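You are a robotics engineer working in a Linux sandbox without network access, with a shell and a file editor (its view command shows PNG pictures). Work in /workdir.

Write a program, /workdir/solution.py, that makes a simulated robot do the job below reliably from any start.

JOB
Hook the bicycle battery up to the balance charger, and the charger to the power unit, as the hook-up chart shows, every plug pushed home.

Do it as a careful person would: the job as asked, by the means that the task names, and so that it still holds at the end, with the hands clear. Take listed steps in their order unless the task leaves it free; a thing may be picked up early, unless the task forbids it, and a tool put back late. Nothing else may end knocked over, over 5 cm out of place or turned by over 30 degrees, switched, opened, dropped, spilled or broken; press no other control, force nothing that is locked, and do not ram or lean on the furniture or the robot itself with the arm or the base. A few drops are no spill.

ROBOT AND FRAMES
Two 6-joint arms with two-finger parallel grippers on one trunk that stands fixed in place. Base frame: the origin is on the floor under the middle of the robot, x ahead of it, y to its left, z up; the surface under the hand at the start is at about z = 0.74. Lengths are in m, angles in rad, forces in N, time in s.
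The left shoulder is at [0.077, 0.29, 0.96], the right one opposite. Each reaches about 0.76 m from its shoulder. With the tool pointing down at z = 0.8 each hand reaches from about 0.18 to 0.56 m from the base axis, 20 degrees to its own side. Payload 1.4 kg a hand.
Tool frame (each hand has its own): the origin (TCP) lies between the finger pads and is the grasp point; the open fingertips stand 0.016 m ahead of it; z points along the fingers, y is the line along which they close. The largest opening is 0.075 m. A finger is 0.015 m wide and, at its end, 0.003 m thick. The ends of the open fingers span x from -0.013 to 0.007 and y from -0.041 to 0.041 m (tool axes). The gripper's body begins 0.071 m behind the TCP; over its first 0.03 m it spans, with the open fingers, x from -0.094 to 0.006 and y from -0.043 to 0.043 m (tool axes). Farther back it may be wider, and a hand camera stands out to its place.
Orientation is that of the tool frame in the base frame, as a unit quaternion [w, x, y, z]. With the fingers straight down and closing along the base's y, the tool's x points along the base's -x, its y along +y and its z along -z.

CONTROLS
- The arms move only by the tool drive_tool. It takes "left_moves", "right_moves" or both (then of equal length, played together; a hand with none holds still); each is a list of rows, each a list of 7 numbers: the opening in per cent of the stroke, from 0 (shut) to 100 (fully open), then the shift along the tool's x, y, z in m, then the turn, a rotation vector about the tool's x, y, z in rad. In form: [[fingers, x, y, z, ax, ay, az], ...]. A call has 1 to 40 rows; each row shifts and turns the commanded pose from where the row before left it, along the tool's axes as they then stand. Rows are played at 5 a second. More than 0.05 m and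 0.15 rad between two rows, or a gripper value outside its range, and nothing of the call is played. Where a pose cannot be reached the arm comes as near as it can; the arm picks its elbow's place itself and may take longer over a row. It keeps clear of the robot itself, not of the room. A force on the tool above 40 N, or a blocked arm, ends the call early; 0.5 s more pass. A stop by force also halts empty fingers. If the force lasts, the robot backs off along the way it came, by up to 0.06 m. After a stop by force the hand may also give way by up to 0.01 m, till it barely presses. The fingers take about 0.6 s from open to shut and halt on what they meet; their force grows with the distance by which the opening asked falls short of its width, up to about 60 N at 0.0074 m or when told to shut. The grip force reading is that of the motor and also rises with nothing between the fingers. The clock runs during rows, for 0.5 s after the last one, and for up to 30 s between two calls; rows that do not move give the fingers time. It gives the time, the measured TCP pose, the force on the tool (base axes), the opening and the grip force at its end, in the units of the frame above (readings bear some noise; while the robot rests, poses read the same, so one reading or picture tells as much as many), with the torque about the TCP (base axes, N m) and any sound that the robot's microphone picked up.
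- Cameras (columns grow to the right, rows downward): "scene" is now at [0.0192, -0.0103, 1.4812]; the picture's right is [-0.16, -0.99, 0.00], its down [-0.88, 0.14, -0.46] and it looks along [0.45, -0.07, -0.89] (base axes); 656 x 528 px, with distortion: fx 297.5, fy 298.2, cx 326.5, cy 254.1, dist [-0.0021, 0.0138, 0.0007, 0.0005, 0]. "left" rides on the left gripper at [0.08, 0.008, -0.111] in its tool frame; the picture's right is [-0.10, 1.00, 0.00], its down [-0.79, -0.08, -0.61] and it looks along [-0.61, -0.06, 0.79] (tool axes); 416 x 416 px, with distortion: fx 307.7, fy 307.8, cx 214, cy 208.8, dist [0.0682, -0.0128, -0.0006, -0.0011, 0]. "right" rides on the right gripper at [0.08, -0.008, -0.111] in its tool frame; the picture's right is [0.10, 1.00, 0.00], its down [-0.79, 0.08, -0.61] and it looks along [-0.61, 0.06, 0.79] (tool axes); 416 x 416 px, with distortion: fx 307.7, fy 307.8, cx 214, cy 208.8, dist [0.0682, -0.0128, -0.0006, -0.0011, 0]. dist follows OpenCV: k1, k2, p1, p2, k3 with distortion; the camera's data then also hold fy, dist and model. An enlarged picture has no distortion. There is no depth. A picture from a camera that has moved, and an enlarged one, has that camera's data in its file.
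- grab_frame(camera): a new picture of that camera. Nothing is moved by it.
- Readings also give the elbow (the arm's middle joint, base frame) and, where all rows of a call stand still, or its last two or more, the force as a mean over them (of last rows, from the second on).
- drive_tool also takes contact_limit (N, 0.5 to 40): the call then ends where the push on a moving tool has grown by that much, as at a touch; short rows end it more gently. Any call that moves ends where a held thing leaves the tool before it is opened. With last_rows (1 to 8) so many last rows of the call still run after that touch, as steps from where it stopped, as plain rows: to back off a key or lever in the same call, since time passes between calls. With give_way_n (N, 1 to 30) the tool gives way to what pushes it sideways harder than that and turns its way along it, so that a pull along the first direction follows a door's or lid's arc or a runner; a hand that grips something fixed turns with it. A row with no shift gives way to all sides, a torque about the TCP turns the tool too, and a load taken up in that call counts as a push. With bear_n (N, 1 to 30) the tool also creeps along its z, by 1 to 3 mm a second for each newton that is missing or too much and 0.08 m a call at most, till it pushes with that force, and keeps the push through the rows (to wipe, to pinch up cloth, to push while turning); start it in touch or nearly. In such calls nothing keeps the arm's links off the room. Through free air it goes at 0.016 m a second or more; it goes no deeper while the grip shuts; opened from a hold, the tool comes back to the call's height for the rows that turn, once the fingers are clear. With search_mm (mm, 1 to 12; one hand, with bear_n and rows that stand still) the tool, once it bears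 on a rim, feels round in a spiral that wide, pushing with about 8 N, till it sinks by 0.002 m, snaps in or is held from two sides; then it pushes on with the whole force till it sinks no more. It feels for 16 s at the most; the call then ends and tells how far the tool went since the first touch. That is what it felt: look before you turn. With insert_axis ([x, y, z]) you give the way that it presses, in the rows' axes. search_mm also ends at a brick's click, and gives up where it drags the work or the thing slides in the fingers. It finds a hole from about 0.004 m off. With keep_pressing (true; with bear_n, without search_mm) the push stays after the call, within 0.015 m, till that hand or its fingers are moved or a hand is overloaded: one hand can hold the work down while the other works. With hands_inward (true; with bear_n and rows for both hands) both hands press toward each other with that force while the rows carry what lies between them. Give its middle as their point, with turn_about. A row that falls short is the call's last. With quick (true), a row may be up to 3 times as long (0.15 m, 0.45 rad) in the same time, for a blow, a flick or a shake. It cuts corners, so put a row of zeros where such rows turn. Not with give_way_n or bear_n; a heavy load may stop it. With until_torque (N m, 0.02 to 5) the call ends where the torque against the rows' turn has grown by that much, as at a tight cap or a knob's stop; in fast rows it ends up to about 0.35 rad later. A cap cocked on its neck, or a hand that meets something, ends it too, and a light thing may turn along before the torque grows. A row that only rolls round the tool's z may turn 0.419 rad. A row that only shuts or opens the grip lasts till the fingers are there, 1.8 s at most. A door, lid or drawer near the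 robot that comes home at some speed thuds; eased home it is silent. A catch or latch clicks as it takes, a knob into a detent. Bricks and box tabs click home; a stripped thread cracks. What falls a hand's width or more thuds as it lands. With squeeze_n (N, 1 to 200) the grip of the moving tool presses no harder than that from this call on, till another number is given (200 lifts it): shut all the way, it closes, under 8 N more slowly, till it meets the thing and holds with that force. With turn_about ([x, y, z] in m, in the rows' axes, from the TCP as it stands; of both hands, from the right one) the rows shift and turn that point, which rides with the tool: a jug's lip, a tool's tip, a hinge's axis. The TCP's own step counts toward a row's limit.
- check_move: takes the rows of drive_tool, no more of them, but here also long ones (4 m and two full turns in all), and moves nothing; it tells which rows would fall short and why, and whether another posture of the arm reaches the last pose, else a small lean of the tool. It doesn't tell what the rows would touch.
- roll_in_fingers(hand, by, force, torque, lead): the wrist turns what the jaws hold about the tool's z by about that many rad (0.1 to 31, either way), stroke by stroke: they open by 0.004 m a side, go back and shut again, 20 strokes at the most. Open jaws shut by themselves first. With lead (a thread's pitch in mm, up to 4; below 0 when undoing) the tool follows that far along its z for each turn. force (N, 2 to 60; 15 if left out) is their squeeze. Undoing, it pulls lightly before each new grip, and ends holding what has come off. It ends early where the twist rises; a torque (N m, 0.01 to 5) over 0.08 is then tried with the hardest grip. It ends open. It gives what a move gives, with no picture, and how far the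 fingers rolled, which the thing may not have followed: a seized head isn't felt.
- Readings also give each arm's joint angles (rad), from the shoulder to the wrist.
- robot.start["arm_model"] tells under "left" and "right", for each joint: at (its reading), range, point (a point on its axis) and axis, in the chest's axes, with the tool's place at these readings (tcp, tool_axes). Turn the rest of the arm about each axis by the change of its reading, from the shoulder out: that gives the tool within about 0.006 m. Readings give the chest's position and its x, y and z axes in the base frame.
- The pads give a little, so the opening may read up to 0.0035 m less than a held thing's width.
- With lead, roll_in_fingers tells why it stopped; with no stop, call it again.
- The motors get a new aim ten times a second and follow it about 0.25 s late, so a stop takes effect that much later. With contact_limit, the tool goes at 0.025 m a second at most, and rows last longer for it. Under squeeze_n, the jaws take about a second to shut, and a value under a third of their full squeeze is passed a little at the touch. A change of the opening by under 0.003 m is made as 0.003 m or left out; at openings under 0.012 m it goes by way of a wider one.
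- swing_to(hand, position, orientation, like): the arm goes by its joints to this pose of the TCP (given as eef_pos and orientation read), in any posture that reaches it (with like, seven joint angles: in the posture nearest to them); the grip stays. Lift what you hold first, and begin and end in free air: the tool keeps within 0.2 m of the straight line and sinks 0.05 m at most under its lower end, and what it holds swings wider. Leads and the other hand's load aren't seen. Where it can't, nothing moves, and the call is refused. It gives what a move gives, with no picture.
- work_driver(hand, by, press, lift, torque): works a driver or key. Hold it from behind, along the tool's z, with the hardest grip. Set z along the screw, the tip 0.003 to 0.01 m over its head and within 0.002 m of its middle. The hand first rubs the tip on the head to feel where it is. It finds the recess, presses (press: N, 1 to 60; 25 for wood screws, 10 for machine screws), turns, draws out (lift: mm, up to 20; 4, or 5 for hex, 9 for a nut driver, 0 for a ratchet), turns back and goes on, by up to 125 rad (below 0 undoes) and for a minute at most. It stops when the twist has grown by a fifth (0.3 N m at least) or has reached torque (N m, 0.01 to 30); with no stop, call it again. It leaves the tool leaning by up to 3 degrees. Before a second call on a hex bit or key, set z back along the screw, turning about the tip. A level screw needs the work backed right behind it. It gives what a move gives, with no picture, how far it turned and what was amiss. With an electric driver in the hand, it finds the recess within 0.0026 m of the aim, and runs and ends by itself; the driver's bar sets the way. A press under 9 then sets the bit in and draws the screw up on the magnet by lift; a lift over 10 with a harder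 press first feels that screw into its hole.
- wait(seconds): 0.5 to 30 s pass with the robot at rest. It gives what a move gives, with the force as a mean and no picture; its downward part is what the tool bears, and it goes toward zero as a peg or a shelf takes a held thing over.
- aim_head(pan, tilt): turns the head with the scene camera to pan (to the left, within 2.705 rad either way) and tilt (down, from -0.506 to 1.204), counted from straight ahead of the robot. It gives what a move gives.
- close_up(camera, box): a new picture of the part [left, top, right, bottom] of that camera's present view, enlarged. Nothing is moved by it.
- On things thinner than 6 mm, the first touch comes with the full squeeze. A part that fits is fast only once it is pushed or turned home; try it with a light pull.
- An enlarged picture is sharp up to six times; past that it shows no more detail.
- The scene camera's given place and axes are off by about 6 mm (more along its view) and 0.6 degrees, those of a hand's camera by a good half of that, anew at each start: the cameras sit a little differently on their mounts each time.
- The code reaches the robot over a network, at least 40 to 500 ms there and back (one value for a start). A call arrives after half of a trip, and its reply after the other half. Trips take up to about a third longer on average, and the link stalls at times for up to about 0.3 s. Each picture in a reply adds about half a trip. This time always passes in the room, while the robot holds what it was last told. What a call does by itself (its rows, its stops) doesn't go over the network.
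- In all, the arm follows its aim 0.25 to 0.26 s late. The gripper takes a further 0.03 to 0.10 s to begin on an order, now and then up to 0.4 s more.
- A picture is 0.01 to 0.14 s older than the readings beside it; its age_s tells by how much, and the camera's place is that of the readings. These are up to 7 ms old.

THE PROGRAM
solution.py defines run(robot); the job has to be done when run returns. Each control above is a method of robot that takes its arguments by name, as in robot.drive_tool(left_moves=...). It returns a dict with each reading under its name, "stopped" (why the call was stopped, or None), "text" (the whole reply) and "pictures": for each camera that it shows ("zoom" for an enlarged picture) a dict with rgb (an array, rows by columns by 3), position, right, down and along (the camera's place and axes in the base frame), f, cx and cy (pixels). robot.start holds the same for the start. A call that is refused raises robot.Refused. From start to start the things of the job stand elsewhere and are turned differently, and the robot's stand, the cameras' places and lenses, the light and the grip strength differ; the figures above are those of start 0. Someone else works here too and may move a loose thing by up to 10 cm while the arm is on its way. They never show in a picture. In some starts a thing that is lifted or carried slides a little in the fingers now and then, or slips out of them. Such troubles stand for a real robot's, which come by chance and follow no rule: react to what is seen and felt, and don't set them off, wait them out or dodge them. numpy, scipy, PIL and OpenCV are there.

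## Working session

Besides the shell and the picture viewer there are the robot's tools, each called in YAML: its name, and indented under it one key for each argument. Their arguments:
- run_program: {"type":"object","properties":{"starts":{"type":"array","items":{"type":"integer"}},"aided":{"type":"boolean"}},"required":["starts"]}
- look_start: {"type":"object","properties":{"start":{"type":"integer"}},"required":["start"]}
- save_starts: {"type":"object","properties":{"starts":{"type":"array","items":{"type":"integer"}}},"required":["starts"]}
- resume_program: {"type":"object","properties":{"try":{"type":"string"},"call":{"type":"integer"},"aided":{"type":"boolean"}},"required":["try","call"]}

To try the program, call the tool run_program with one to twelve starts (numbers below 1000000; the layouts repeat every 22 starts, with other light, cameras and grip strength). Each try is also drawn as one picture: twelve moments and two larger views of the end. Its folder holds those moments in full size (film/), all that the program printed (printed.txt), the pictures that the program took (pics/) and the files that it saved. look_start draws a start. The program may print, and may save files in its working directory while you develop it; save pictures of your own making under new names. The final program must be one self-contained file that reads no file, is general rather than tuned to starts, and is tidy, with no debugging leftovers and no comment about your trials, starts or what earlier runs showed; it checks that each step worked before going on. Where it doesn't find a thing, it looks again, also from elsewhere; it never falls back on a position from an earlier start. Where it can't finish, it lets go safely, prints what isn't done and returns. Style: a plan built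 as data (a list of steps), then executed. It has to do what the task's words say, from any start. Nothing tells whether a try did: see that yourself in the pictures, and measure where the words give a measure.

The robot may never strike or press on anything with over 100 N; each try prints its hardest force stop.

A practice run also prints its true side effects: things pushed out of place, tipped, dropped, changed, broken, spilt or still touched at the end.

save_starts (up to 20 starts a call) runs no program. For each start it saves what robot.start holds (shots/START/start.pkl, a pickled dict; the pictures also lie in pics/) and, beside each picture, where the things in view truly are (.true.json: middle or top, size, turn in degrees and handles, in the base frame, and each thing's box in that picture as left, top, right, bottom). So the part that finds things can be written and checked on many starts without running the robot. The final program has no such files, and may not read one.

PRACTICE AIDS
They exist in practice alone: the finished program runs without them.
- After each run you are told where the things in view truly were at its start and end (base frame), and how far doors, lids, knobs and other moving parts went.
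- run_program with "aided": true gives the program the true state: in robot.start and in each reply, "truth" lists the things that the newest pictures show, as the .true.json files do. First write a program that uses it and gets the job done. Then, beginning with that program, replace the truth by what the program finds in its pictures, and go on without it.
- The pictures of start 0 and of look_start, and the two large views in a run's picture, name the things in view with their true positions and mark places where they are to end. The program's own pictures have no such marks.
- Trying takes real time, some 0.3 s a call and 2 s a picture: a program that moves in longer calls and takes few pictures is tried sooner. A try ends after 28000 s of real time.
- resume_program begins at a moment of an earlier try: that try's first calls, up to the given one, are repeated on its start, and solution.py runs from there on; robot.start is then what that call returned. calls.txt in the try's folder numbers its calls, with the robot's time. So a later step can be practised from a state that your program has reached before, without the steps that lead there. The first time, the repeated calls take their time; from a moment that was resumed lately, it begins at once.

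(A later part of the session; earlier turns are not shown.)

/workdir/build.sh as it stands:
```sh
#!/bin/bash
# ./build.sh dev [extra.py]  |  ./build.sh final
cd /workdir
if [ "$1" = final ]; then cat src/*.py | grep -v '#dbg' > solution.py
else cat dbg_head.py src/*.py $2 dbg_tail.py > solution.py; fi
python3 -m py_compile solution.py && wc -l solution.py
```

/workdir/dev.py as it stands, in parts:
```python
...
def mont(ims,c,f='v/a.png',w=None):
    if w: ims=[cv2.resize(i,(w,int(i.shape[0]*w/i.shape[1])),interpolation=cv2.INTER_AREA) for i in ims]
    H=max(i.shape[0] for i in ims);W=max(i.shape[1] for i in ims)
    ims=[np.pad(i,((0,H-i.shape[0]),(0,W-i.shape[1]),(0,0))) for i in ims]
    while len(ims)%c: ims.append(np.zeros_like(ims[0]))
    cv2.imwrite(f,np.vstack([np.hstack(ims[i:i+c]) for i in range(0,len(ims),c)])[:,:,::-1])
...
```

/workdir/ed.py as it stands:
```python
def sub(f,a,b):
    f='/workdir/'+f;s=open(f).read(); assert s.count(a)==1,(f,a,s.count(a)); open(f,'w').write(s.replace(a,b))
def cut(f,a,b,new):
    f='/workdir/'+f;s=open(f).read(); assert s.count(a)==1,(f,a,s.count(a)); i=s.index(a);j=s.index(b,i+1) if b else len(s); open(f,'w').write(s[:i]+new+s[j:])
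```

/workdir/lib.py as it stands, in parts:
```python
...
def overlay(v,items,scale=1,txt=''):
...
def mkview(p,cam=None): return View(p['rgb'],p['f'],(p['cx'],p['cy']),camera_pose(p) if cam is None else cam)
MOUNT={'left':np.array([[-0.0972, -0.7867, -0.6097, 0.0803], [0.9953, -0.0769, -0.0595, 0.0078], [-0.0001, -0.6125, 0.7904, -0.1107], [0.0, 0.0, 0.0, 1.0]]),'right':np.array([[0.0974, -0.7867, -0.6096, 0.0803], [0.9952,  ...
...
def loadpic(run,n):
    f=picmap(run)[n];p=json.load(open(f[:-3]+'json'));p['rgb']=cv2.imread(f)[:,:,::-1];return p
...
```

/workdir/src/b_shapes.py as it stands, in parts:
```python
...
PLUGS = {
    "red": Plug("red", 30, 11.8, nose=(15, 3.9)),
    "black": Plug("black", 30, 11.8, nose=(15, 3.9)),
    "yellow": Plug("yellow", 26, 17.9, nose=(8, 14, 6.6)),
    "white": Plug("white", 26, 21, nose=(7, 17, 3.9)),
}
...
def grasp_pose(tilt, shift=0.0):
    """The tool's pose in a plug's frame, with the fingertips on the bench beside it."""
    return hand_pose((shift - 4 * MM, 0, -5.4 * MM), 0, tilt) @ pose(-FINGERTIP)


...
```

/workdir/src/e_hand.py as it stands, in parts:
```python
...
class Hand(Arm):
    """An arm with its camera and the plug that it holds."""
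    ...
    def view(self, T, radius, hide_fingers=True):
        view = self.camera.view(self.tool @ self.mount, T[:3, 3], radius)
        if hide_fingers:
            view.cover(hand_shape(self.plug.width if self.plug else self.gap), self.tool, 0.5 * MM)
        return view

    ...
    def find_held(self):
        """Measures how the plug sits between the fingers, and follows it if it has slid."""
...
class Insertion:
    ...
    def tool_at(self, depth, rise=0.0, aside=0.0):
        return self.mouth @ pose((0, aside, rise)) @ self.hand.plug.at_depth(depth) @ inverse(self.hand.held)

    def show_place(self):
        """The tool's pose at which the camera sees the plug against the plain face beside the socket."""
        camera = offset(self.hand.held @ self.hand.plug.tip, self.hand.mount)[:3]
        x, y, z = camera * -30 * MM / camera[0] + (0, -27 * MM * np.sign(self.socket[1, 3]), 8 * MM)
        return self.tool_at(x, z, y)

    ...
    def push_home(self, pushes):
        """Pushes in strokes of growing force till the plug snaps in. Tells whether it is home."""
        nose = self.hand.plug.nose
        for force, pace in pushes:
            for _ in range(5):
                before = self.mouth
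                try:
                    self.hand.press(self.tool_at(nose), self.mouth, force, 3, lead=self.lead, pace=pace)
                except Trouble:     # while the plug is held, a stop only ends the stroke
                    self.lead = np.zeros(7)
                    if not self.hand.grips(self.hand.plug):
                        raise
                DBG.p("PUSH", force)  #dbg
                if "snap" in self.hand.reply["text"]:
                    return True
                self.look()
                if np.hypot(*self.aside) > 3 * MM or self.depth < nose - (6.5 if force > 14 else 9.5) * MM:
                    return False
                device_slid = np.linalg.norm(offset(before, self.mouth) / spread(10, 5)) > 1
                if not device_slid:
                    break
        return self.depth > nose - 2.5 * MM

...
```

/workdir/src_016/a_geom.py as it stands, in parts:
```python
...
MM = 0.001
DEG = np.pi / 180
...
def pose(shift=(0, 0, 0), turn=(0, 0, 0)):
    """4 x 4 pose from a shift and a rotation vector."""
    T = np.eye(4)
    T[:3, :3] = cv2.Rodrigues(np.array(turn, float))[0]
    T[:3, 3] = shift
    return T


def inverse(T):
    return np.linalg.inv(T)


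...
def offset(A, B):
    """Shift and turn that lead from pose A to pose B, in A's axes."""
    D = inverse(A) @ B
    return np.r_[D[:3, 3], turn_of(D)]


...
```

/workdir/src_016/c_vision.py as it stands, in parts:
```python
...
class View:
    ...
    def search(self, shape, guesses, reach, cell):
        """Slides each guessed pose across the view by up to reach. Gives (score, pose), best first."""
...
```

```bash
cd /workdir; cat sv.py; cat hs.py; cat rs.py; cat dbg_head.py dbg_tail.py; cat lib.py
```

```text
"""python3 sv.py run:regex:from:to[:step] ... [-cN] [-wN]"""
import re
from dev import *
ims=[];c=4;w=480
for a in sys.argv[1:]:
    if a[:2]=='-c': c=int(a[2:]);continue
    if a[:2]=='-w': w=int(a[2:]);continue
    r,x,lo,hi,*st=a.split(':');L=pickle.load(open(f'runs/{r.replace("_","_start")}/log.pkl','rb'))
    for e in [e for e in L if e[0]=='img' and re.search(x,e[2]) and int(lo)<=e[1]<=int(hi)][::int(st[0]) if st else 1]:
        im=cv2.imdecode(e[3],1)[:,:,::-1].copy()
        if 'survey' in e[2]: im=im[270:840,270:1420].copy();cv2.putText(im,f'{r} {e[1]}',(5,560),0,1.2,(255,255,0),2)
        ims.append(im)
import os;os.system('rm -f v/a.png');print(len(ims));mont(ims[:36],c,w=w)
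"""held statistics: python3 hs.py 016 019"""
import sys,glob,re,numpy as np,collections
np.set_printoptions(precision=1,suppress=True,linewidth=200)
num=lambda l,i=2:np.array([float(x) for x in l.split('[')[i].split(']')[0].split()])
R=collections.defaultdict(list)
for d in [d for a in sys.argv[1:] if a[0]!='-' for d in glob.glob(f'runs/{a}*')]:
    for l in open(d+'/notes.txt'):
        if 'CHOICE' in l: c=re.search(r"', '(\w+)'\)",l)[1];h=np.zeros(6);tips=[];pushed=False
        elif 'grasp miss' in l: m=num(l)
        elif ' held ' in l: a,b=num(l),num(l,3);h+=a;sh=float(l.split()[3])
        elif 'SLID' in l: h+=b-a
        elif 'MISSED' in l: tips=[];pushed=False
        elif 'PUSH' in l: pushed=True
        elif ' tip ' in l and pushed: tips.append(num(l))
        elif 'snap' in l and tips:
            if '016' in d: h[0]+=m[0]
            L={'yellow':25,'white':24}.get(c,36)
            R[c].append((m[0],m[2],h[0],h[2],h[4],tips[-1][0],tips[-1][0]-h[0],tips[0][1],tips[0][2],tips[0][2]-h[2]+np.radians(h[4])*L,10*sh))
print('miss x z | held dx dz dp | depth, depth(prior) | y z z(prior) share')
for c in R:
    A=np.array(R[c]);print(c,len(A),np.median(A,0),'\n   sd',A.std(0),'\n  mad',1.48*np.median(abs(A-np.median(A,0)),0))
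    if '-v' in sys.argv: print(A)
"""python3 rs.py 016 [-v]  one-line summaries of runs"""
import sys,glob,re
for d in sorted([d for a in sys.argv[1:] if a[0]!='-' for d in glob.glob(f'runs/{a}*')],key=lambda d:int(d.split('start')[1])):
    L=open(d+'/notes.txt').read().split('\n')[:-1];o=[]
    for l in L:
        n=l[1:].split()[0]
        if 'CHOICE' in l:
            m=re.search(r"\(\('(.).*?', '(.).*?'\), '(.).*?', (\S+), (\w+)\)",l);o.append(f"\n   {n}:"*('-v' in sys.argv) or f" {n}:");o.append(m[1].upper()+m[2]+('' if m[5]=='True' else '~'))
        elif 'PUSH' in l: last=l.split()[-1]; o.append('+'+last if o[-1]=='!' and last!='20' else '')
        elif 'snap' in l: o.append('!')
        elif 'TROUBLE' in l: o.append(f'<{n} '+l.split(None,4)[4][:48]+'>')
        elif 'TEXT' in l: o.append(f'[{n} '+re.sub(r"stopped in row \d+ .*?: |None |['\[\]]",'',l.split('TEXT ')[1])[:28]+']')
        elif 'MISSED' in l: o.append('x')
        elif 'SLID' in l: o.append('s')
    print(d[5:],L[-1].split(']')[0]+']',open(d+'/printed.txt').read().strip().split('\n')[-1][:150]);print('  '+''.join(o))
import pickle as _pk, numpy as _np, time as _time
_np.set_printoptions(precision=2,suppress=True,linewidth=220)
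class _DBG:
    def __init__(s): s.log=[];s.lines=[];s.t=0;s.n=0;s.k=0
    def p(s,*a): s.lines.append('[%d %.0f] '%(s.n,s.t)+' '.join(('%.2f'%x if isinstance(x,(float,_np.floating)) else str(x)) for x in a))
    def drive(s,arm,aim,n):
        r=arm.reply;s.t=r['time_s']
        s.log.append(('drive',arm.side,aim,arm.tool,arm.joints,n,{k:v for k,v in r.items() if k not in('pictures',)}))
        extra=[l for l in r['text'].split('\n') if not l.startswith(('time_s','left_','right_','chest','head pan','left joints','right joints','stops so far','stopped in'))]
        if extra or r['stopped']: s.p('   TEXT',r['stopped'],extra)
    def rec(s,*a): s.log.append(a)
    def show(s,v,items,txt='',curves=()):
        g=135/_np.percentile(v.rgb,80);im=_np.clip(v.rgb*g,0,255).astype(_np.uint8)
        im[v.covered>0]=(im[v.covered>0]*.8+(0,0,30)).astype(_np.uint8)
        for (shape,T),col in zip(items,[(0,255,0),(255,0,255),(0,255,255)]*9):
            _,px,n,t=v.outline(shape,T,4)
            for u,w in px.round().astype(int):
                if 0<=u<im.shape[1] and 0<=w<im.shape[0]: im[w,u]=col
        for c,col in zip(curves,[(255,255,0),(0,255,255),(255,0,0),(0,0,255)]*9):
            for p in v.project(c).round().astype(int): cv2.circle(im,tuple(map(int,p)),2,col,-1)
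        cv2.putText(im,'%d %s'%(s.n,txt),(3,14),0,.45,(255,255,0),1)
        s.log.append(('img',s.n,txt,cv2.imencode('.jpg',im[:,:,::-1],[1,92])[1]))
    def wrap(s,robot):
        class W:
            def __getattr__(w,k):
                f=getattr(robot,k)
                if k in('start','Refused'): return f
                def g(**a):
                    s.n+=1;r=f(**a)
                    if k in('close_up','grab_frame'):
                        s.truth=r.get('truth');s.log.append(('pic',s.n,a,{c:{x:y for x,y in p.items() if x!='rgb'} for c,p in r['pictures'].items()},s.truth))
                    return r
                return g
        return W()
    def save(s):
        _pk.dump(s.log,open('log.pkl','wb'));open('notes.txt','w').write('\n'.join(s.lines)+'\n')
DBG=_DBG()
_run=run
def run(robot):
    try: _run(DBG.wrap(robot))
    finally: DBG.save()
import glob
for _f in sorted(glob.glob('/workdir/src/*.py')): exec(compile(open(_f).read(),_f,'exec'))
from dev import *
def overlay(v,items,scale=1,txt=''):
    im=bright(v.rgb); im[v.covered>0]=(im[v.covered>0]*.7+(0,0,40)).astype(np.uint8)
    im=cv2.resize(im,None,fx=scale,fy=scale,interpolation=cv2.INTER_CUBIC)
    for shape,T,col in items:
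        _,px,n,t=v.outline(shape,T,4)
        for p in px[v.shows(px)]:
            u,w=((p+.5)*scale-.5).round().astype(int); im[w,u]=col
            if scale>1: im[w:w+2,u:u+2]=col
    cv2.putText(im,txt,(3,14),0,.45,(255,255,0),1)
    return im
def mkview(p,cam=None): return View(p['rgb'],p['f'],(p['cx'],p['cy']),camera_pose(p) if cam is None else cam)
MOUNT={'left':np.array([[-0.0972, -0.7867, -0.6097, 0.0803], [0.9953, -0.0769, -0.0595, 0.0078], [-0.0001, -0.6125, 0.7904, -0.1107], [0.0, 0.0, 0.0, 1.0]]),'right':np.array([[0.0974, -0.7867, -0.6096, 0.0803], [0.9952, 0.0772, 0.0594, -0.0078], [0.0003, -0.6125, 0.7905, -0.1103], [0.0, 0.0, 0.0, 1.0]])}
for _m in MOUNT.values(): _m[:3,:3]=Rot.from_matrix(_m[:3,:3]).as_matrix()
DN={'green power unit':'power unit','blue balance charger':'charger','grey bicycle battery':'battery'}
def true_dev(t): return pose((*t['centre'][:2],.74),(0,0,np.radians(t['yaw']+90)))@pose((-.05,0,0))
def true_plug(t):
    k=PLUGS[t['name'].split()[0]]
    return pose(t['centre'],(0,0,np.radians(t['yaw']+90)))@pose(((k.length-k.nose)/2,0,0))
class _Nil:
    def __getattr__(s,k): return lambda *a,**k:None
DBG=_Nil()
def fake_arm(side,s=0):
    class R: start=pickle.load(open(f'/workdir/shots/{s}/start.pkl','rb'))
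    return Arm(R,side)
import json
import functools
@functools.lru_cache
def picmap(run):
    calls=[int(l.split()[0]) for l in open(f'/workdir/runs/{run}/calls.txt') if 'close_up' in l or 'grab_frame' in l]
    files=sorted([f for f in glob.glob(f'/workdir/runs/{run}/pics/*.png') if '/000_' not in f],key=lambda f:int(f.split('/')[-1].split('_')[0]))
    return dict(zip(calls,files))
def loadpic(run,n):
    f=picmap(run)[n];p=json.load(open(f[:-3]+'json'));p['rgb']=cv2.imread(f)[:,:,::-1];return p
def surveys(run):
    """yields (call, views) for each survey of a run"""
    L=pickle.load(open(f'/workdir/runs/{run}/log.pkl','rb'))
    if run.startswith('007'):
        P=[e[2] for e in L if e[0]=='pic' and e[1]=='scene'];pv=plan_view([mkview(p) for p in P]);u,w=pv.project((.4,.05,.74)).astype(int)
        g=120/np.median(pv.rgb[w-170:w+170,u-210:u+210].reshape(-1,3),0)
        yield 0,[mkview({**p,'rgb':p['rgb']*g}) for p in P];return
    E=[e for e in L if e[0]=='pic' and e[2]['camera']=='scene'];i=0
    while i<len(E):
        if 'box' not in E[i][2]:
            g=120/np.median(mkview(loadpic(run,E[i+1][1])).rgb.reshape(-1,3),0);i+=2;continue
        P=[loadpic(run,e[1]) for e in E[i:i+4]];i+=4
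        yield E[i-1][1],[mkview({**p,'rgb':p['rgb']*g}) for p in P]
```

```bash
cd /workdir && python3 rs.py 019; python3 sv.py 019_34:held:0:12 -c4 -w400; ls runs | tail -30
```

```text
019_start34 [610 802] All eight plugs are home.
   26:Cy! 69:Cw! 111:By! 154:Bw! 199:Cb~ 219:Cb<239 the fingers do not get round the black plug> 246:Cbx<281 the black plug has slipped> 292:Cbxxxx<401 the black plug does not go in> 412:Cb! 456:Pr!+25 501:Pb~ 523:Cr!+14 566:Pb!
019_start38 [410 599] All eight plugs are home.
   26:Bw! 73:Cy!+14 112:By~ 134:Cws! 175:Bys!+14 217:Cb! 260:Prs! 303:Cr~ 324:Pb!+25 368:Cr!
0
011_start1
012_start0
012_start1
013_start1
014_start1
015_start0
015_start1
016_start0
016_start1
016_start2
016_start3
016_start4
016_start5
016_start6
016_start7
017_start3
017_start6
018_start11
018_start12
018_start13
018_start14
018_start15
018_start16
018_start17
018_start18
018_start19
018_start20
018_start21
019_start34
019_start38Traceback (most recent call last):
  File "/workdir/sv.py", line 13, in <module>
    import os;os.system('rm -f v/a.png');print(len(ims));mont(ims[:36],c,w=w)
                                                         ~~~~^^^^^^^^^^^^^^^^
  File "/workdir/dev.py", line 10, in mont
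    H=max(i.shape[0] for i in ims);W=max(i.shape[1] for i in ims)
ValueError: max() iterable argument is empty
```

```bash
cd /workdir && python3 sv.py 019_34:held:0:1000 019_38:held:200:1000 -c5 -w400
```

```text
18
```

View /workdir/v/a.png

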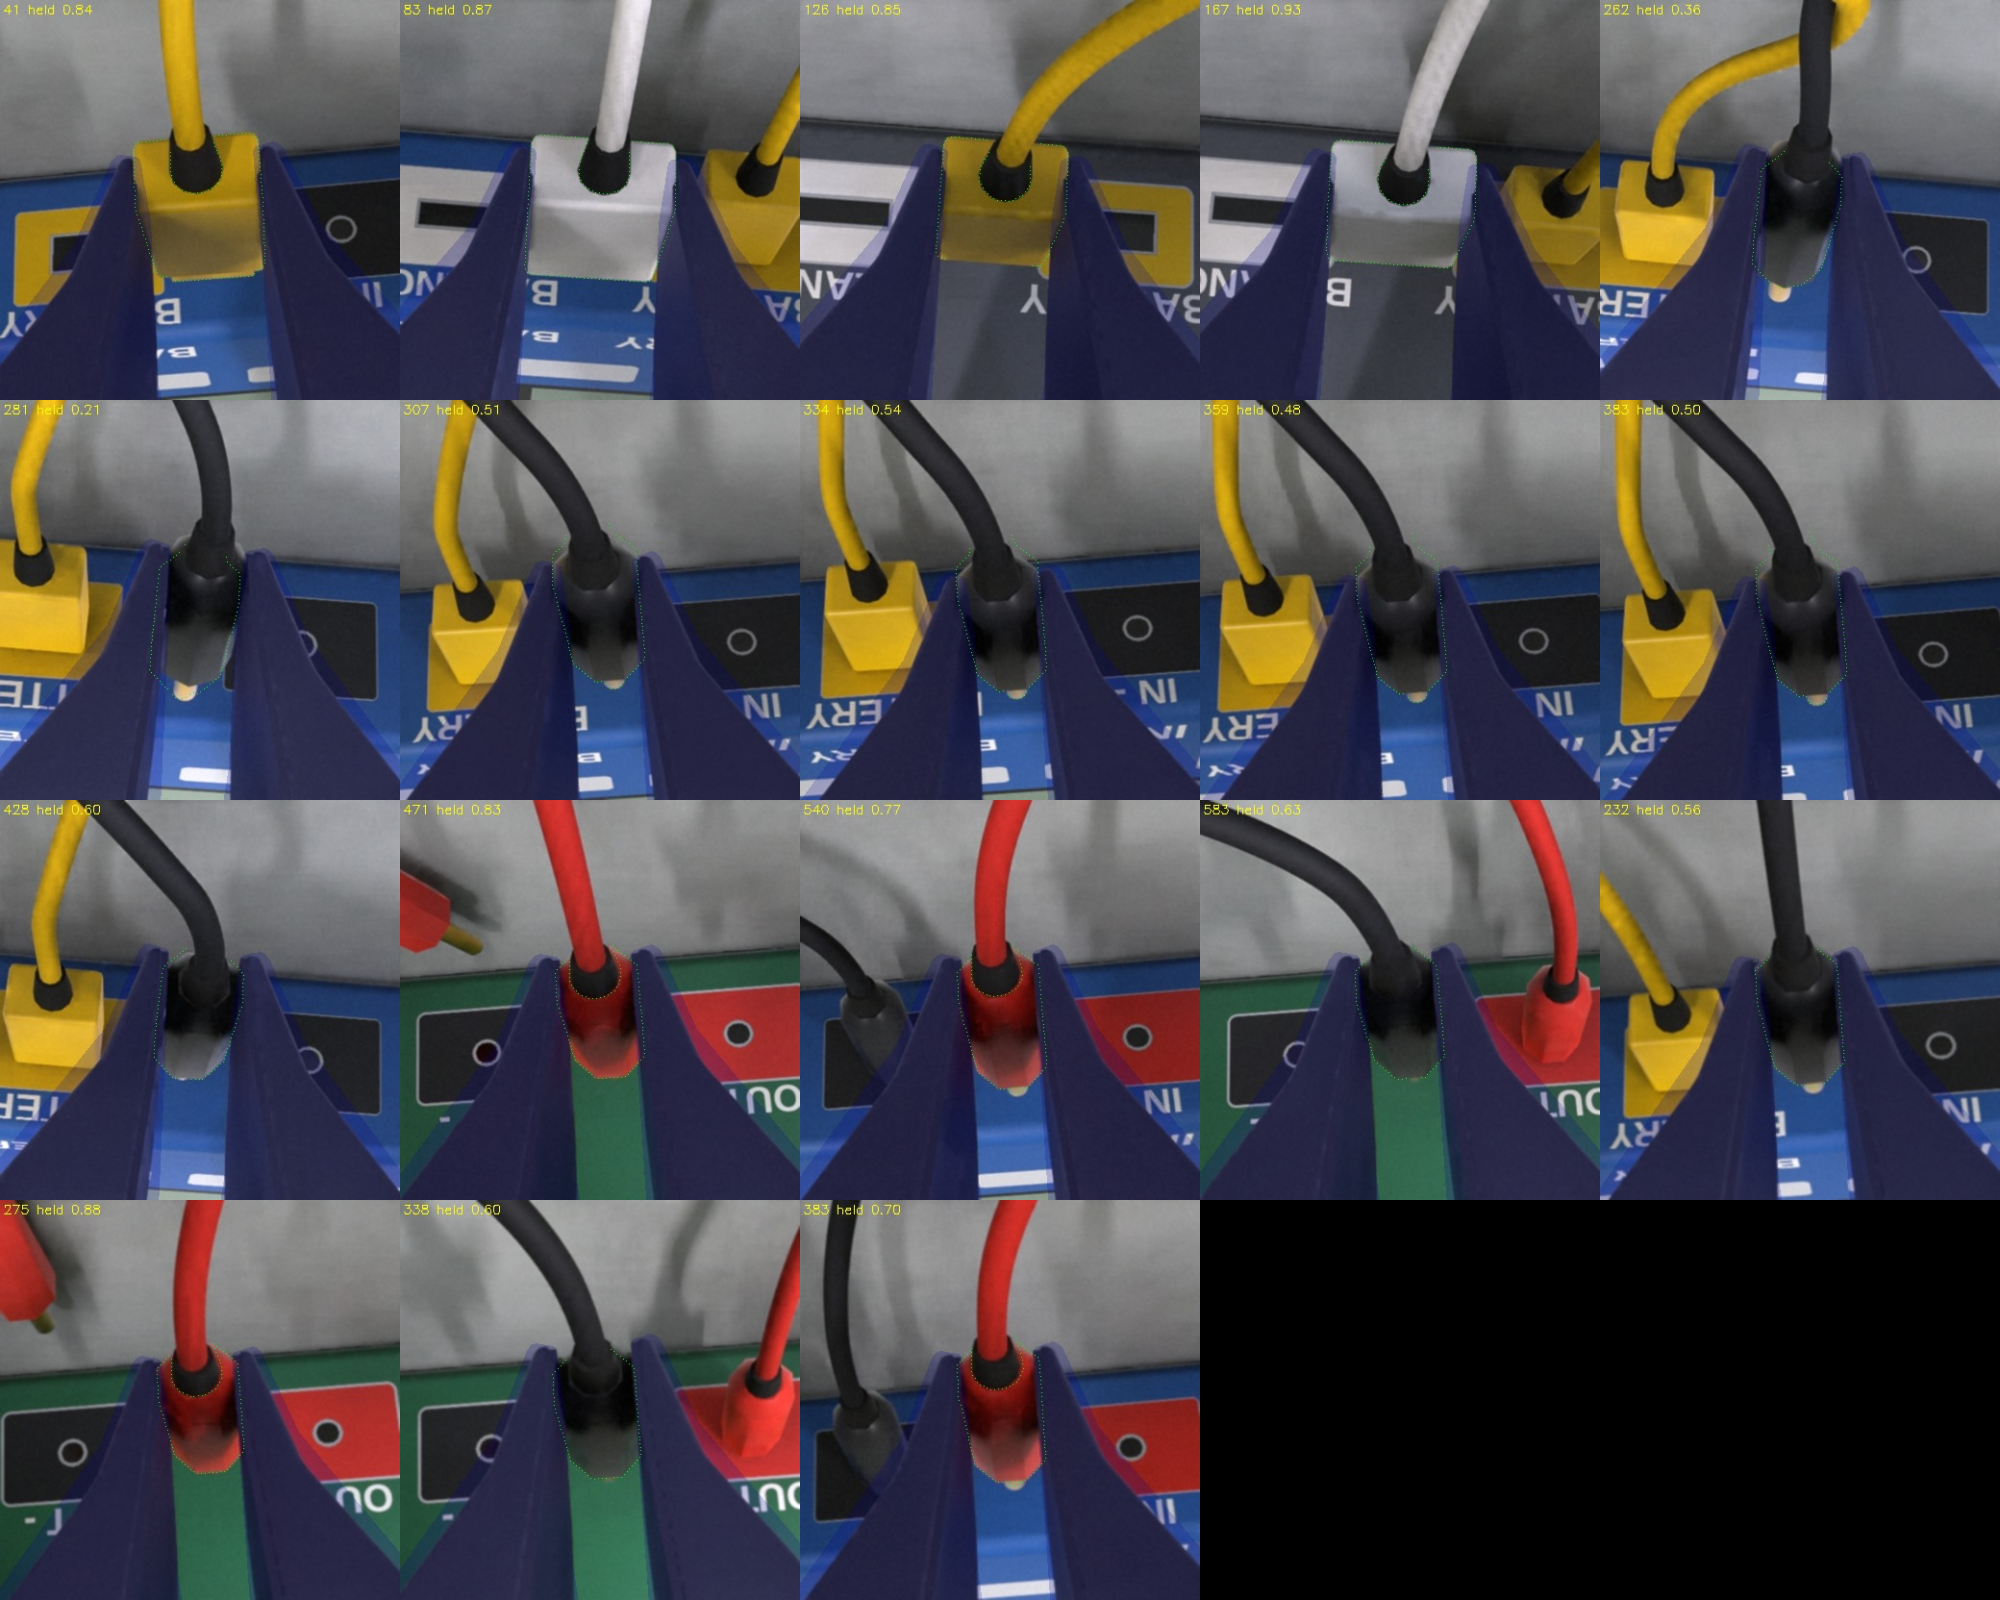

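```bash
cd /workdir && cat ed.py; grep -n "fingers \|CHOICE\|grasp miss\| held " runs/019_start34/notes.txt | cut -c1-230; sed -n 1,30p dev.py
```

```text
def sub(f,a,b):
    f='/workdir/'+f;s=open(f).read(); assert s.count(a)==1,(f,a,s.count(a)); open(f,'w').write(s.replace(a,b))
def cut(f,a,b,new):
    f='/workdir/'+f;s=open(f).read(); assert s.count(a)==1,(f,a,s.count(a)); i=s.index(a);j=s.index(b,i+1) if b else len(s); open(f,'w').write(s[:i]+new+s[j:])
19:[11 16] fingers 0.96 [ 2.93 -0.06 -7.17]
23:[17 28] fingers 0.97 [-5.92  0.9   6.38]
44:[26 36] CHOICE (('charger', 'yellow'), 'left', 0, True) tilt 30.00 cost 0.55 space 50.15 [494.45   2.27] -35.48 -> [527.36  24.66]
50:[35 54] grasp miss [-0.38 -0.77  0.29  0.17 -0.01 -0.08]
54:[41 63] held 0.84 [-0.62  0.09  0.    0.13  0.21 -0.15] slid 0.84 [-0.46  0.09 -0.08  0.13  0.16 -0.14] 16.80
94:[69 94] CHOICE (('charger', 'white'), 'right', 0, True) tilt 30.00 cost 0.55 space 44.40 [ 382.63 -105.9 ] -31.34 -> [531.13 -28.03]
99:[77 110] grasp miss [ 0.71 -0.35 -0.21 -0.04  0.41 -0.02]
103:[83 119] held 0.87 [ 0.71 -0.01  0.04 -0.55 -1.61  0.04] slid 0.98 [-0.36 -0.1   0.6  -0.57 -1.09 -0.04] 19.90
144:[111 149] CHOICE (('battery', 'yellow'), 'right', 0, True) tilt 38.00 cost 0.53 space 38.78 [442.15 -74.56] -34.75 -> [ 524.52 -165.41]
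150:[120 166] grasp miss [-0.14  0.92  0.42  0.15  0.59  0.11]
154:[126 174] held 0.85 [-0.98 -0.08 -0.    0.07 -0.5   0.05] slid 0.86 [-1.07 -0.08  0.03  0.06 -0.5   0.05] 16.80
196:[154 204] CHOICE (('battery', 'white'), 'right', 0, True) tilt 38.00 cost 0.51 space 107.43 [ 338.27 -185.54] -70.18 -> [ 515.05 -219.02]
200:[161 219] grasp miss [ 2.03  1.32  0.14  0.32  0.09 -0.35]
204:[167 230] held 0.93 [ 0.06 -0.09  0.02 -0.46  0.23  0.27] slid 0.98 [-0.63 -0.13  0.27 -0.47  0.49  0.2 ] 19.70
254:[199 267] CHOICE (('charger', 'black'), 'left', 0.0, False) tilt 30.00 cost 1.11 space 2.95 [435.55 -12.87] 3.07 -> [438.43  67.13]
258:[206 282] grasp miss [-0.73  0.98  1.68  0.34  0.31 -0.1 ]
280:[219 299] CHOICE (('charger', 'black'), 'left', 0, True) tilt 30.00 cost 0.61 space 7.07 [444.78  31.82] 5.95 -> [526.99  79.89]
284:[226 314] grasp miss [-6.24  2.69 -7.79  0.94  0.91 -0.25]
289:[233 322] grasp miss [-5.79  1.14 -5.75  0.98  0.96 -3.24]
293:[239 329] grasp miss [-9.2   1.3  -4.95  0.65  0.81 -2.57]
294:[239 329] TROUBLE shift_plug the fingers do not get round the black plug
315:[246 336] CHOICE (('charger', 'black'), 'right', 0, True) tilt 35.00 cost 0.65 space 9.23 [444.55  30.56] 8.01 -> [526.99  79.88]
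321:[255 354] grasp miss [-0.83 -3.08 -3.34 -0.3   0.36 -0.44]
326:[262 362] held 0.36 [ 1.29 -0.21  0.06  0.   -2.59 -0.02] slid 0.35 [ 0.16 -0.84 -0.33  0.   -8.59 -0.02] 11.30
343:[281 382] held 0.21 [ 1.31 -0.67  0.08  0.01 -3.48 -0.02] slid 0.24 [ 0.17 -0.65 -0.15  0.01 -5.09  0.  ] 11.30
365:[292 395] CHOICE (('charger', 'black'), 'left', 0, True) tilt 30.00 cost 0.67 space 12.95 [485.59  55.87] 11.50 -> [527.   79.9]
371:[301 413] grasp miss [ 2.27  0.39  0.73 -0.3  -0.52 -0.09]
375:[307 421] held 0.51 [-3.85  0.08 -0.12  0.01 -1.68  0.  ] slid 0.48 [-0.59 -0.07 -1.44  0.01 -1.86 -0.03] 10.60
403:[334 453] held 0.54 [-0.26  0.01 -0.    0.01 -0.57  0.03] slid 0.54 [-0.04 -0.   -0.12  0.01 -0.63  0.03] 10.60
429:[359 482] held 0.48 [-0.17  0.   -0.    0.01 -0.83  0.03] slid 0.48 [-0.03 -0.   -0.08  0.01 -0.88  0.03] 10.60
454:[383 511] held 0.50 [-0.05 -0.   -0.    0.   -0.58  0.04] slid 0.50 [-0.01 -0.01 -0.02  0.   -0.59  0.04] 10.60
494:[412 542] CHOICE (('charger', 'black'), 'right', 0, True) tilt 35.00 cost 0.78 space 38.13 [491.8   80.23] 17.84 -> [527.12  79.96]
500:[421 560] grasp miss [-0.83  0.15 -0.   -0.12  0.16 -0.38]
505:[428 569] held 0.60 [ 0.13 -0.08  0.   -0.01 -0.34 -0.  ] slid 0.67 [ 0.27 -0.04  0.57 -0.01  1.45 -0.02] 10.60
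550:[456 600] CHOICE (('power unit', 'red'), 'left', 0, True) tilt 35.00 cost 0.49 space 161.22 [447.85 341.49] 25.07 -> [524.71 324.88]
556:[465 616] grasp miss [-0.2   0.14  0.55 -0.12  0.3   0.02]
560:[471 624] held 0.83 [-0.52  0.14 -0.02  0.02 -0.83 -0.05] slid 0.85 [ 0.63  0.06 -0.44  0.03 -1.1  -0.03] 10.60
608:[501 658] CHOICE (('power unit', 'black'), 'left', 0.0, False) tilt 30.00 cost 0.84 space 78.37 [453.66 146.09] 30.58 -> [484.14 196.09]
614:[510 674] grasp miss [-0.44 -0.04  0.04  0.13 -0.17 -0.1 ]
638:[523 691] CHOICE (('charger', 'red'), 'left', 0, True) tilt 30.00 cost 0.50 space 42.95 [487.36 256.54] 26.26 -> [527.11 133.92]
644:[532 707] grasp miss [ 0.21 -0.65  0.22 -0.14  0.16 -0.03]
650:[540 718] held 0.77 [ 0.59  0.1  -0.   -0.   -0.19 -0.11] slid 0.79 [ 0.76  0.09 -0.1   0.   -0.31 -0.1 ] 10.60
693:[566 744] CHOICE (('power unit', 'black'), 'left', 0, True) tilt 35.00 cost 0.49 space 35.14 [483.18 193.13] 28.90 -> [523.8  263.35]
699:[575 761] grasp miss [-0.62 -0.39  0.02  0.1  -0.19 -0.11]
705:[583 771] held 0.63 [-0.1   0.01 -0.    0.   -0.77 -0.01] slid 0.65 [-0.    0.   -0.06  0.   -0.86 -0.01] 10.60
import pickle,cv2,numpy as np,sys,glob
from scipy.spatial.transform import Rotation as Rot
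np.set_printoptions(precision=2,suppress=True,linewidth=220)
def toolT(r,h):
    q=r[h+'_orientation'];T=np.eye(4);T[:3,:3]=Rot.from_quat(list(q[1:])+[q[0]]).as_matrix();T[:3,3]=r[h+'_eef_pos'];return T
def camT(p):
    T=np.eye(4);T[:3,:3]=Rot.from_matrix(np.array([p['right'],p['down'],p['along']]).T).as_matrix();T[:3,3]=p['position'];return T
def mont(ims,c,f='v/a.png',w=None):
    if w: ims=[cv2.resize(i,(w,int(i.shape[0]*w/i.shape[1])),interpolation=cv2.INTER_AREA) for i in ims]
    H=max(i.shape[0] for i in ims);W=max(i.shape[1] for i in ims)
    ims=[np.pad(i,((0,H-i.shape[0]),(0,W-i.shape[1]),(0,0))) for i in ims]
    while len(ims)%c: ims.append(np.zeros_like(ims[0]))
    cv2.imwrite(f,np.vstack([np.hstack(ims[i:i+c]) for i in range(0,len(ims),c)])[:,:,::-1])
def bright(im,g=None):
    g=g or 135/np.percentile(im,80); return np.clip(im*g,0,255).astype(np.uint8)
def plot(series,w=400,h=220,line=False,title=''):
    im=np.full((h,w,3),255,np.uint8);X=np.concatenate([s[0] for s in series]);Y=np.concatenate([s[1] for s in series])
    x0,x1,y0,y1=X.min(),X.max()+1e-9,Y.min(),Y.max()+1e-9
    f=lambda x,y:(int(40+(x-x0)/(x1-x0)*(w-50)),int(h-20-(y-y0)/(y1-y0)*(h-30)))
    for lo,hi,k in((x0,x1,0),(y0,y1,1)):
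        st=10**np.floor(np.log10((hi-lo)/2));st*=[1,2,5][int((hi-lo)/st>7)+int((hi-lo)/st>14)]
        for t in np.arange(np.ceil(lo/st)*st,hi,st):
            a,b=(f(t,y0),f(t,y1)) if k==0 else (f(x0,t),f(x1,t));cv2.line(im,a,b,(210,210,210),1)
            cv2.putText(im,'%g'%round(t,6),(a[0]-8,h-5) if k==0 else (0,a[1]+4),0,.35,(0,0,0))
    for (x,y),c in zip(series,[(220,0,0),(0,0,220),(0,150,0),(200,120,0),(150,0,150),(0,150,150)]*9):
        P=[f(*p) for p in zip(x,y)]
        for p in P: cv2.circle(im,p,2,c,-1)
        if line: cv2.polylines(im,[np.array(P)],False,c,1)
    cv2.putText(im,title,(50,12),0,.4,(0,0,0))
    return im
```

```bash
cd /workdir && cat > th.py <<'E'
"""offline held test: python3 th.py 019_34 ..."""
from lib import *
import re
num=lambda l,i=2:np.array([float(x) for x in l.split('[')[i].split(']')[0].split()])
ims=[]
class D:
    def p(s,*a): print(' ',*[('%.2f'%x if isinstance(x,float) else x) for x in a])
    def show(s,v,items,txt=''): ims.append(overlay(v,[(a,b,(0,255,0)) for a,b in items],1,txt))
import lib;lib.DBG=D()
for r in [a for a in sys.argv[1:] if a[0]!='-']:
    run=r.replace('_','_start');mounts={};gains={}
    for l in open(f'runs/{run}/notes.txt'):
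        n=int(l[1:].split()[0])
        if '] fingers ' in l:
            side='left' if 'left' not in mounts else 'right';mounts[side]=inverse(pose(num(l)*MM))@MOUNT[side]
            p=loadpic(run,n)['rgb'];gains[side]=120/np.median(p[:p.shape[0]//2].reshape(-1,3),0)
        elif 'CHOICE' in l: m=re.search(r"', '(\w+)'\), '(\w+)', (\S+), .* tilt (\S+)",l);c,side,sh,tilt=m[1],m[2],float(m[3]),float(m[4])
        elif 'grasp miss' in l: held=inverse(pose(num(l)[:3]*(MM,0,0))@grasp_pose(tilt*DEG,sh))
        elif ' held ' in l and (c in('red','black') or '-a' in sys.argv):
            p=loadpic(run,n);h=Hand.__new__(Hand);h.tool=np.eye(4);h.mount=mounts[side];h.plug=PLUGS[c];h.held=held;h.gap=float(l.split()[-1])*MM
            class C: view=staticmethod(lambda place,*a:mkview({**p,'rgb':p['rgb']*gains[side]},place))
            h.camera=C;print(r,n,c,end='')
            try: h.find_held()
            except Trouble as e: print(e)
mont(ims[:30],5,w=400)
E
python3 - <<'E'
from ed import *
sub('src/e_hand.py','self.tool, 0.5 * MM)','self.tool, 1.3 * MM)')
cut('src/e_hand.py','        camera = offset(self.hand.held @ self.hand.plug.tip, self.hand.mount)[:3]','        return self.tool_at(x, z, y)','''        plug = self.hand.plug
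        spot = np.array([0, 27 if plug.colour in ("black", "white") else -27, 16 if plug.round else 8]) * MM
        camera = offset(self.hand.held @ plug.tip, self.hand.mount)[:3]
        x, y, z = spot - camera * 30 * MM / camera[0]
''')
sub('src/e_hand.py','''                if np.hypot(*self.aside) > 3 * MM or self.depth < nose - (6.5 if force > 14 else 9.5) * MM:
''','''                least = min(nose - (6.5 if force > 14 else 9.5) * MM, 5 * MM)
                if np.hypot(*self.aside) > 3 * MM or self.depth < least:
''')
E
python3 th.py 019_34 019_38
```

```text
019_34 262 black  held 0.19 [ 0.98  0.33  0.05 -0.   -2.74  0.04] slid 0.32 [ 0.02  0.34  0.33 -0.   -3.05  0.04] 11.30
  SLID
019_34 281 black  held 0.19 [ 2.17  0.05  0.24  0.   -6.25  0.  ] slid 0.30 [ 0.14  0.24  0.55 -0.   -7.4   0.02] 11.30
the black plug has slipped
019_34 307 black  held 0.54 [-3.11  0.6  -0.08  0.01 -1.37  0.06] slid 0.52 [-0.43  0.43 -1.3   0.01 -1.76  0.05] 10.60
019_34 334 black  held 0.54 [-2.88  0.61 -0.08  0.01 -1.47  0.07] slid 0.55 [-0.39  0.45 -1.22  0.   -1.85  0.08] 10.60
019_34 359 black  held 0.57 [-0.66  0.44  0.01 -0.    1.    0.01] slid 0.56 [-0.37  0.49 -1.2   0.01 -2.51  0.06] 10.60
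019_34 383 black  held 0.50 [-2.89  0.64 -0.15  0.01 -2.84  0.06] slid 0.52 [-0.36  0.5  -1.26  0.   -3.18  0.04] 10.60
019_34 428 black  held 0.68 [-0.07  0.67  0.   -0.01 -0.65  0.09] slid 0.65 [-0.16  0.65  0.01 -0.01 -0.71  0.08] 10.60
019_34 471 red  held 0.80 [ 0.12  0.67 -0.    0.01 -0.75 -0.07] slid 0.82 [ 0.82  0.62 -0.27  0.02 -0.88 -0.1 ] 10.60
019_34 540 red  held 0.75 [ 1.07  0.58 -0.   -0.01 -0.07 -0.07] slid 0.73 [ 0.89  0.67  0.09 -0.01 -0.02 -0.21] 10.60
019_34 583 black  held 0.71 [ 0.81  0.43  0.01 -0.   -0.4   0.06] slid 0.68 [ 0.22  0.47  0.17 -0.   -0.42  0.06] 10.60
019_38 232 black  held 0.60 [-3.15 -0.36 -0.18 -0.   -3.15 -0.05] slid 0.62 [-0.53 -0.45 -1.25  0.   -3.41 -0.06] 10.60
019_38 275 red  held 0.71 [-1.72 -0.38 -0.   -0.    0.13  0.12] slid 0.84 [ 0.37 -0.48 -0.72 -0.   -0.21  0.16] 10.60
  SLID
019_38 338 black  held 0.72 [-0.31 -0.77 -0.01  0.01 -1.26 -0.1 ] slid 0.77 [-0.32 -0.76 -0.81  0.   -3.75 -0.09] 10.60
019_38 383 red  held 0.69 [-1.24 -0.49 -0.01 -0.02 -0.16  0.2 ] slid 0.77 [ 0.28 -0.47 -0.7  -0.   -0.54  0.04] 10.60
```

View /workdir/v/a.png

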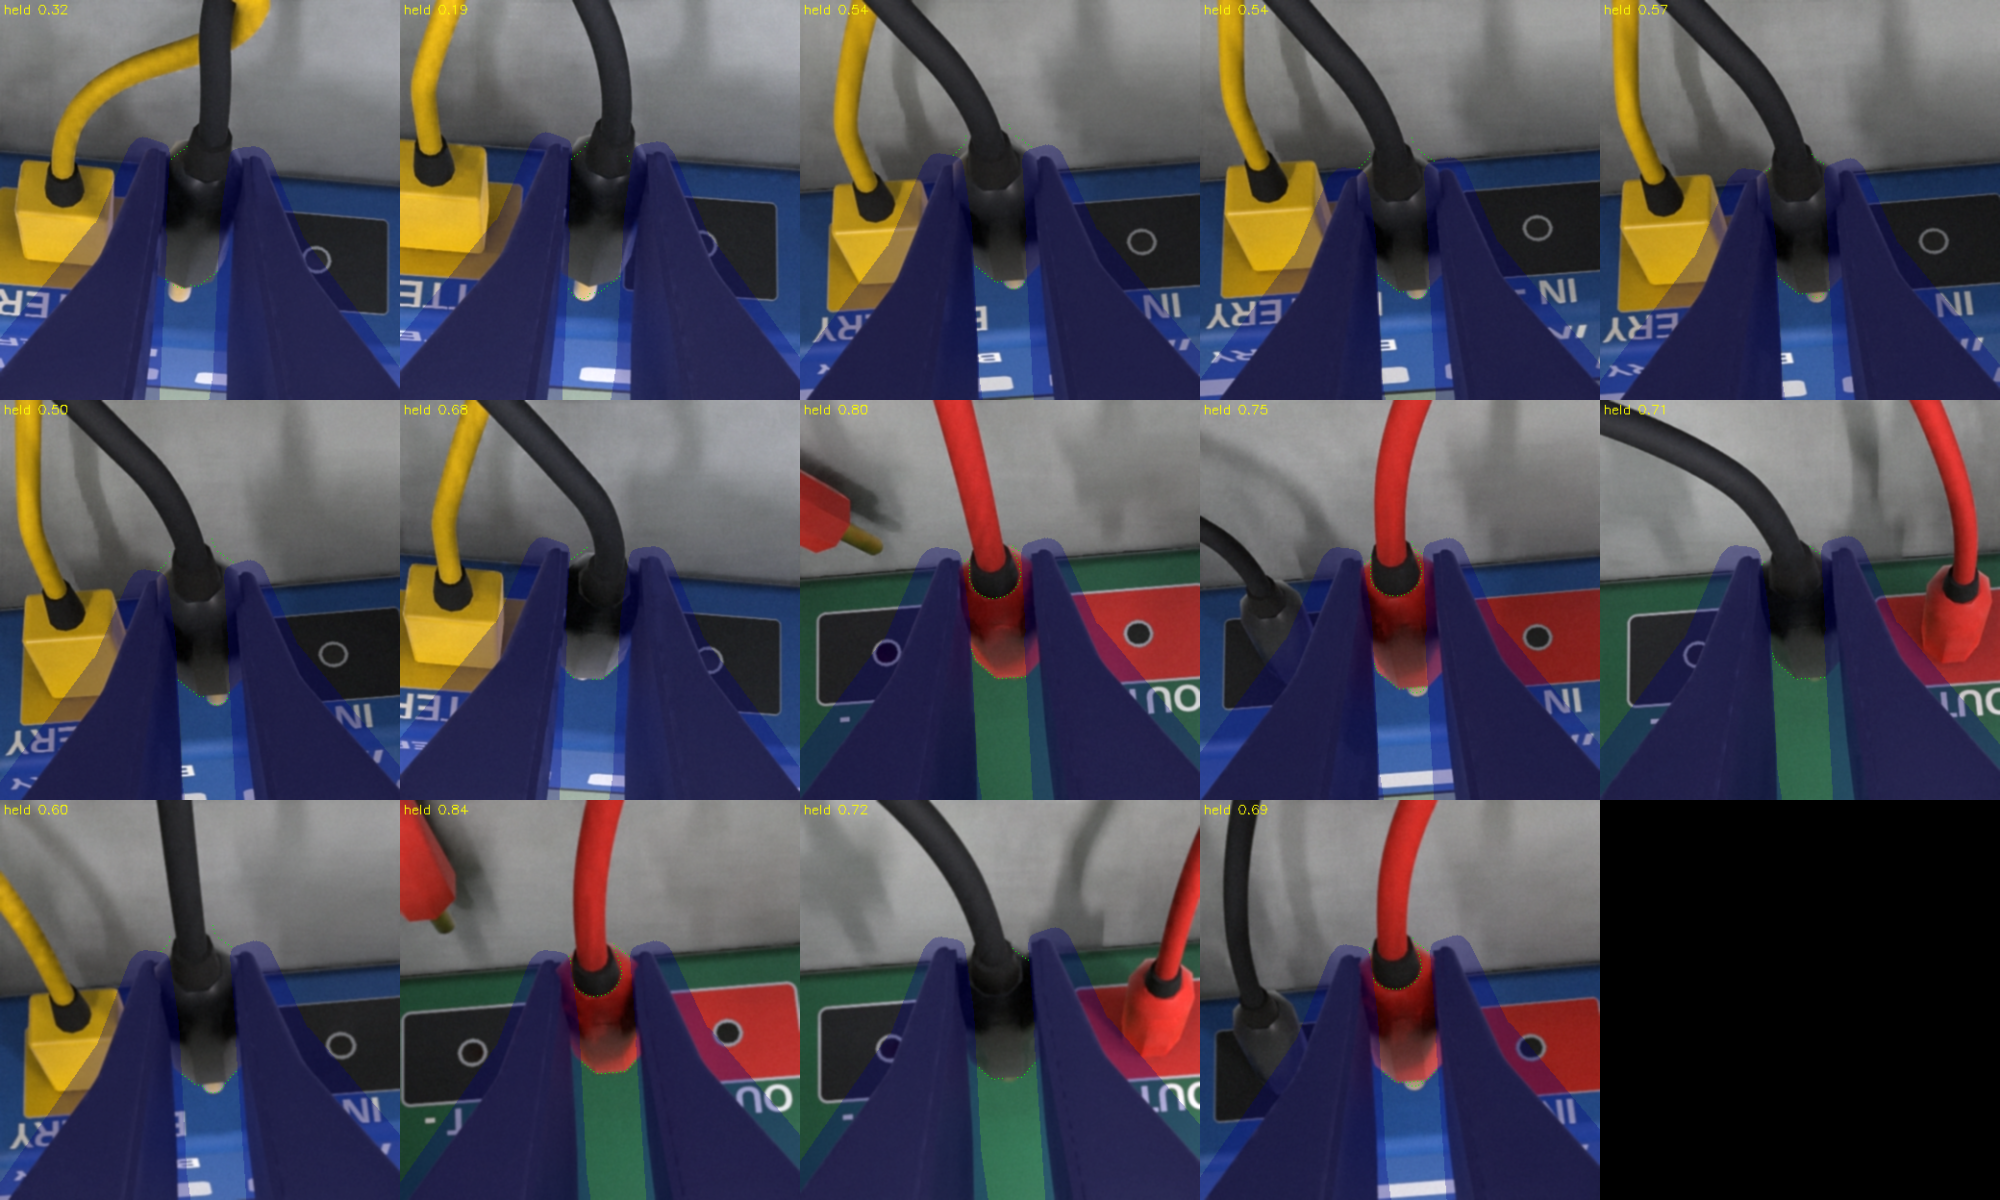

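```bash
cd /workdir && python3 - <<'E'
from ed import *
sub('src/e_hand.py','self.tool, 1.3 * MM)','self.tool, 0.5 * MM)')
E
./build.sh dev
```

```text
1203 solution.py
```

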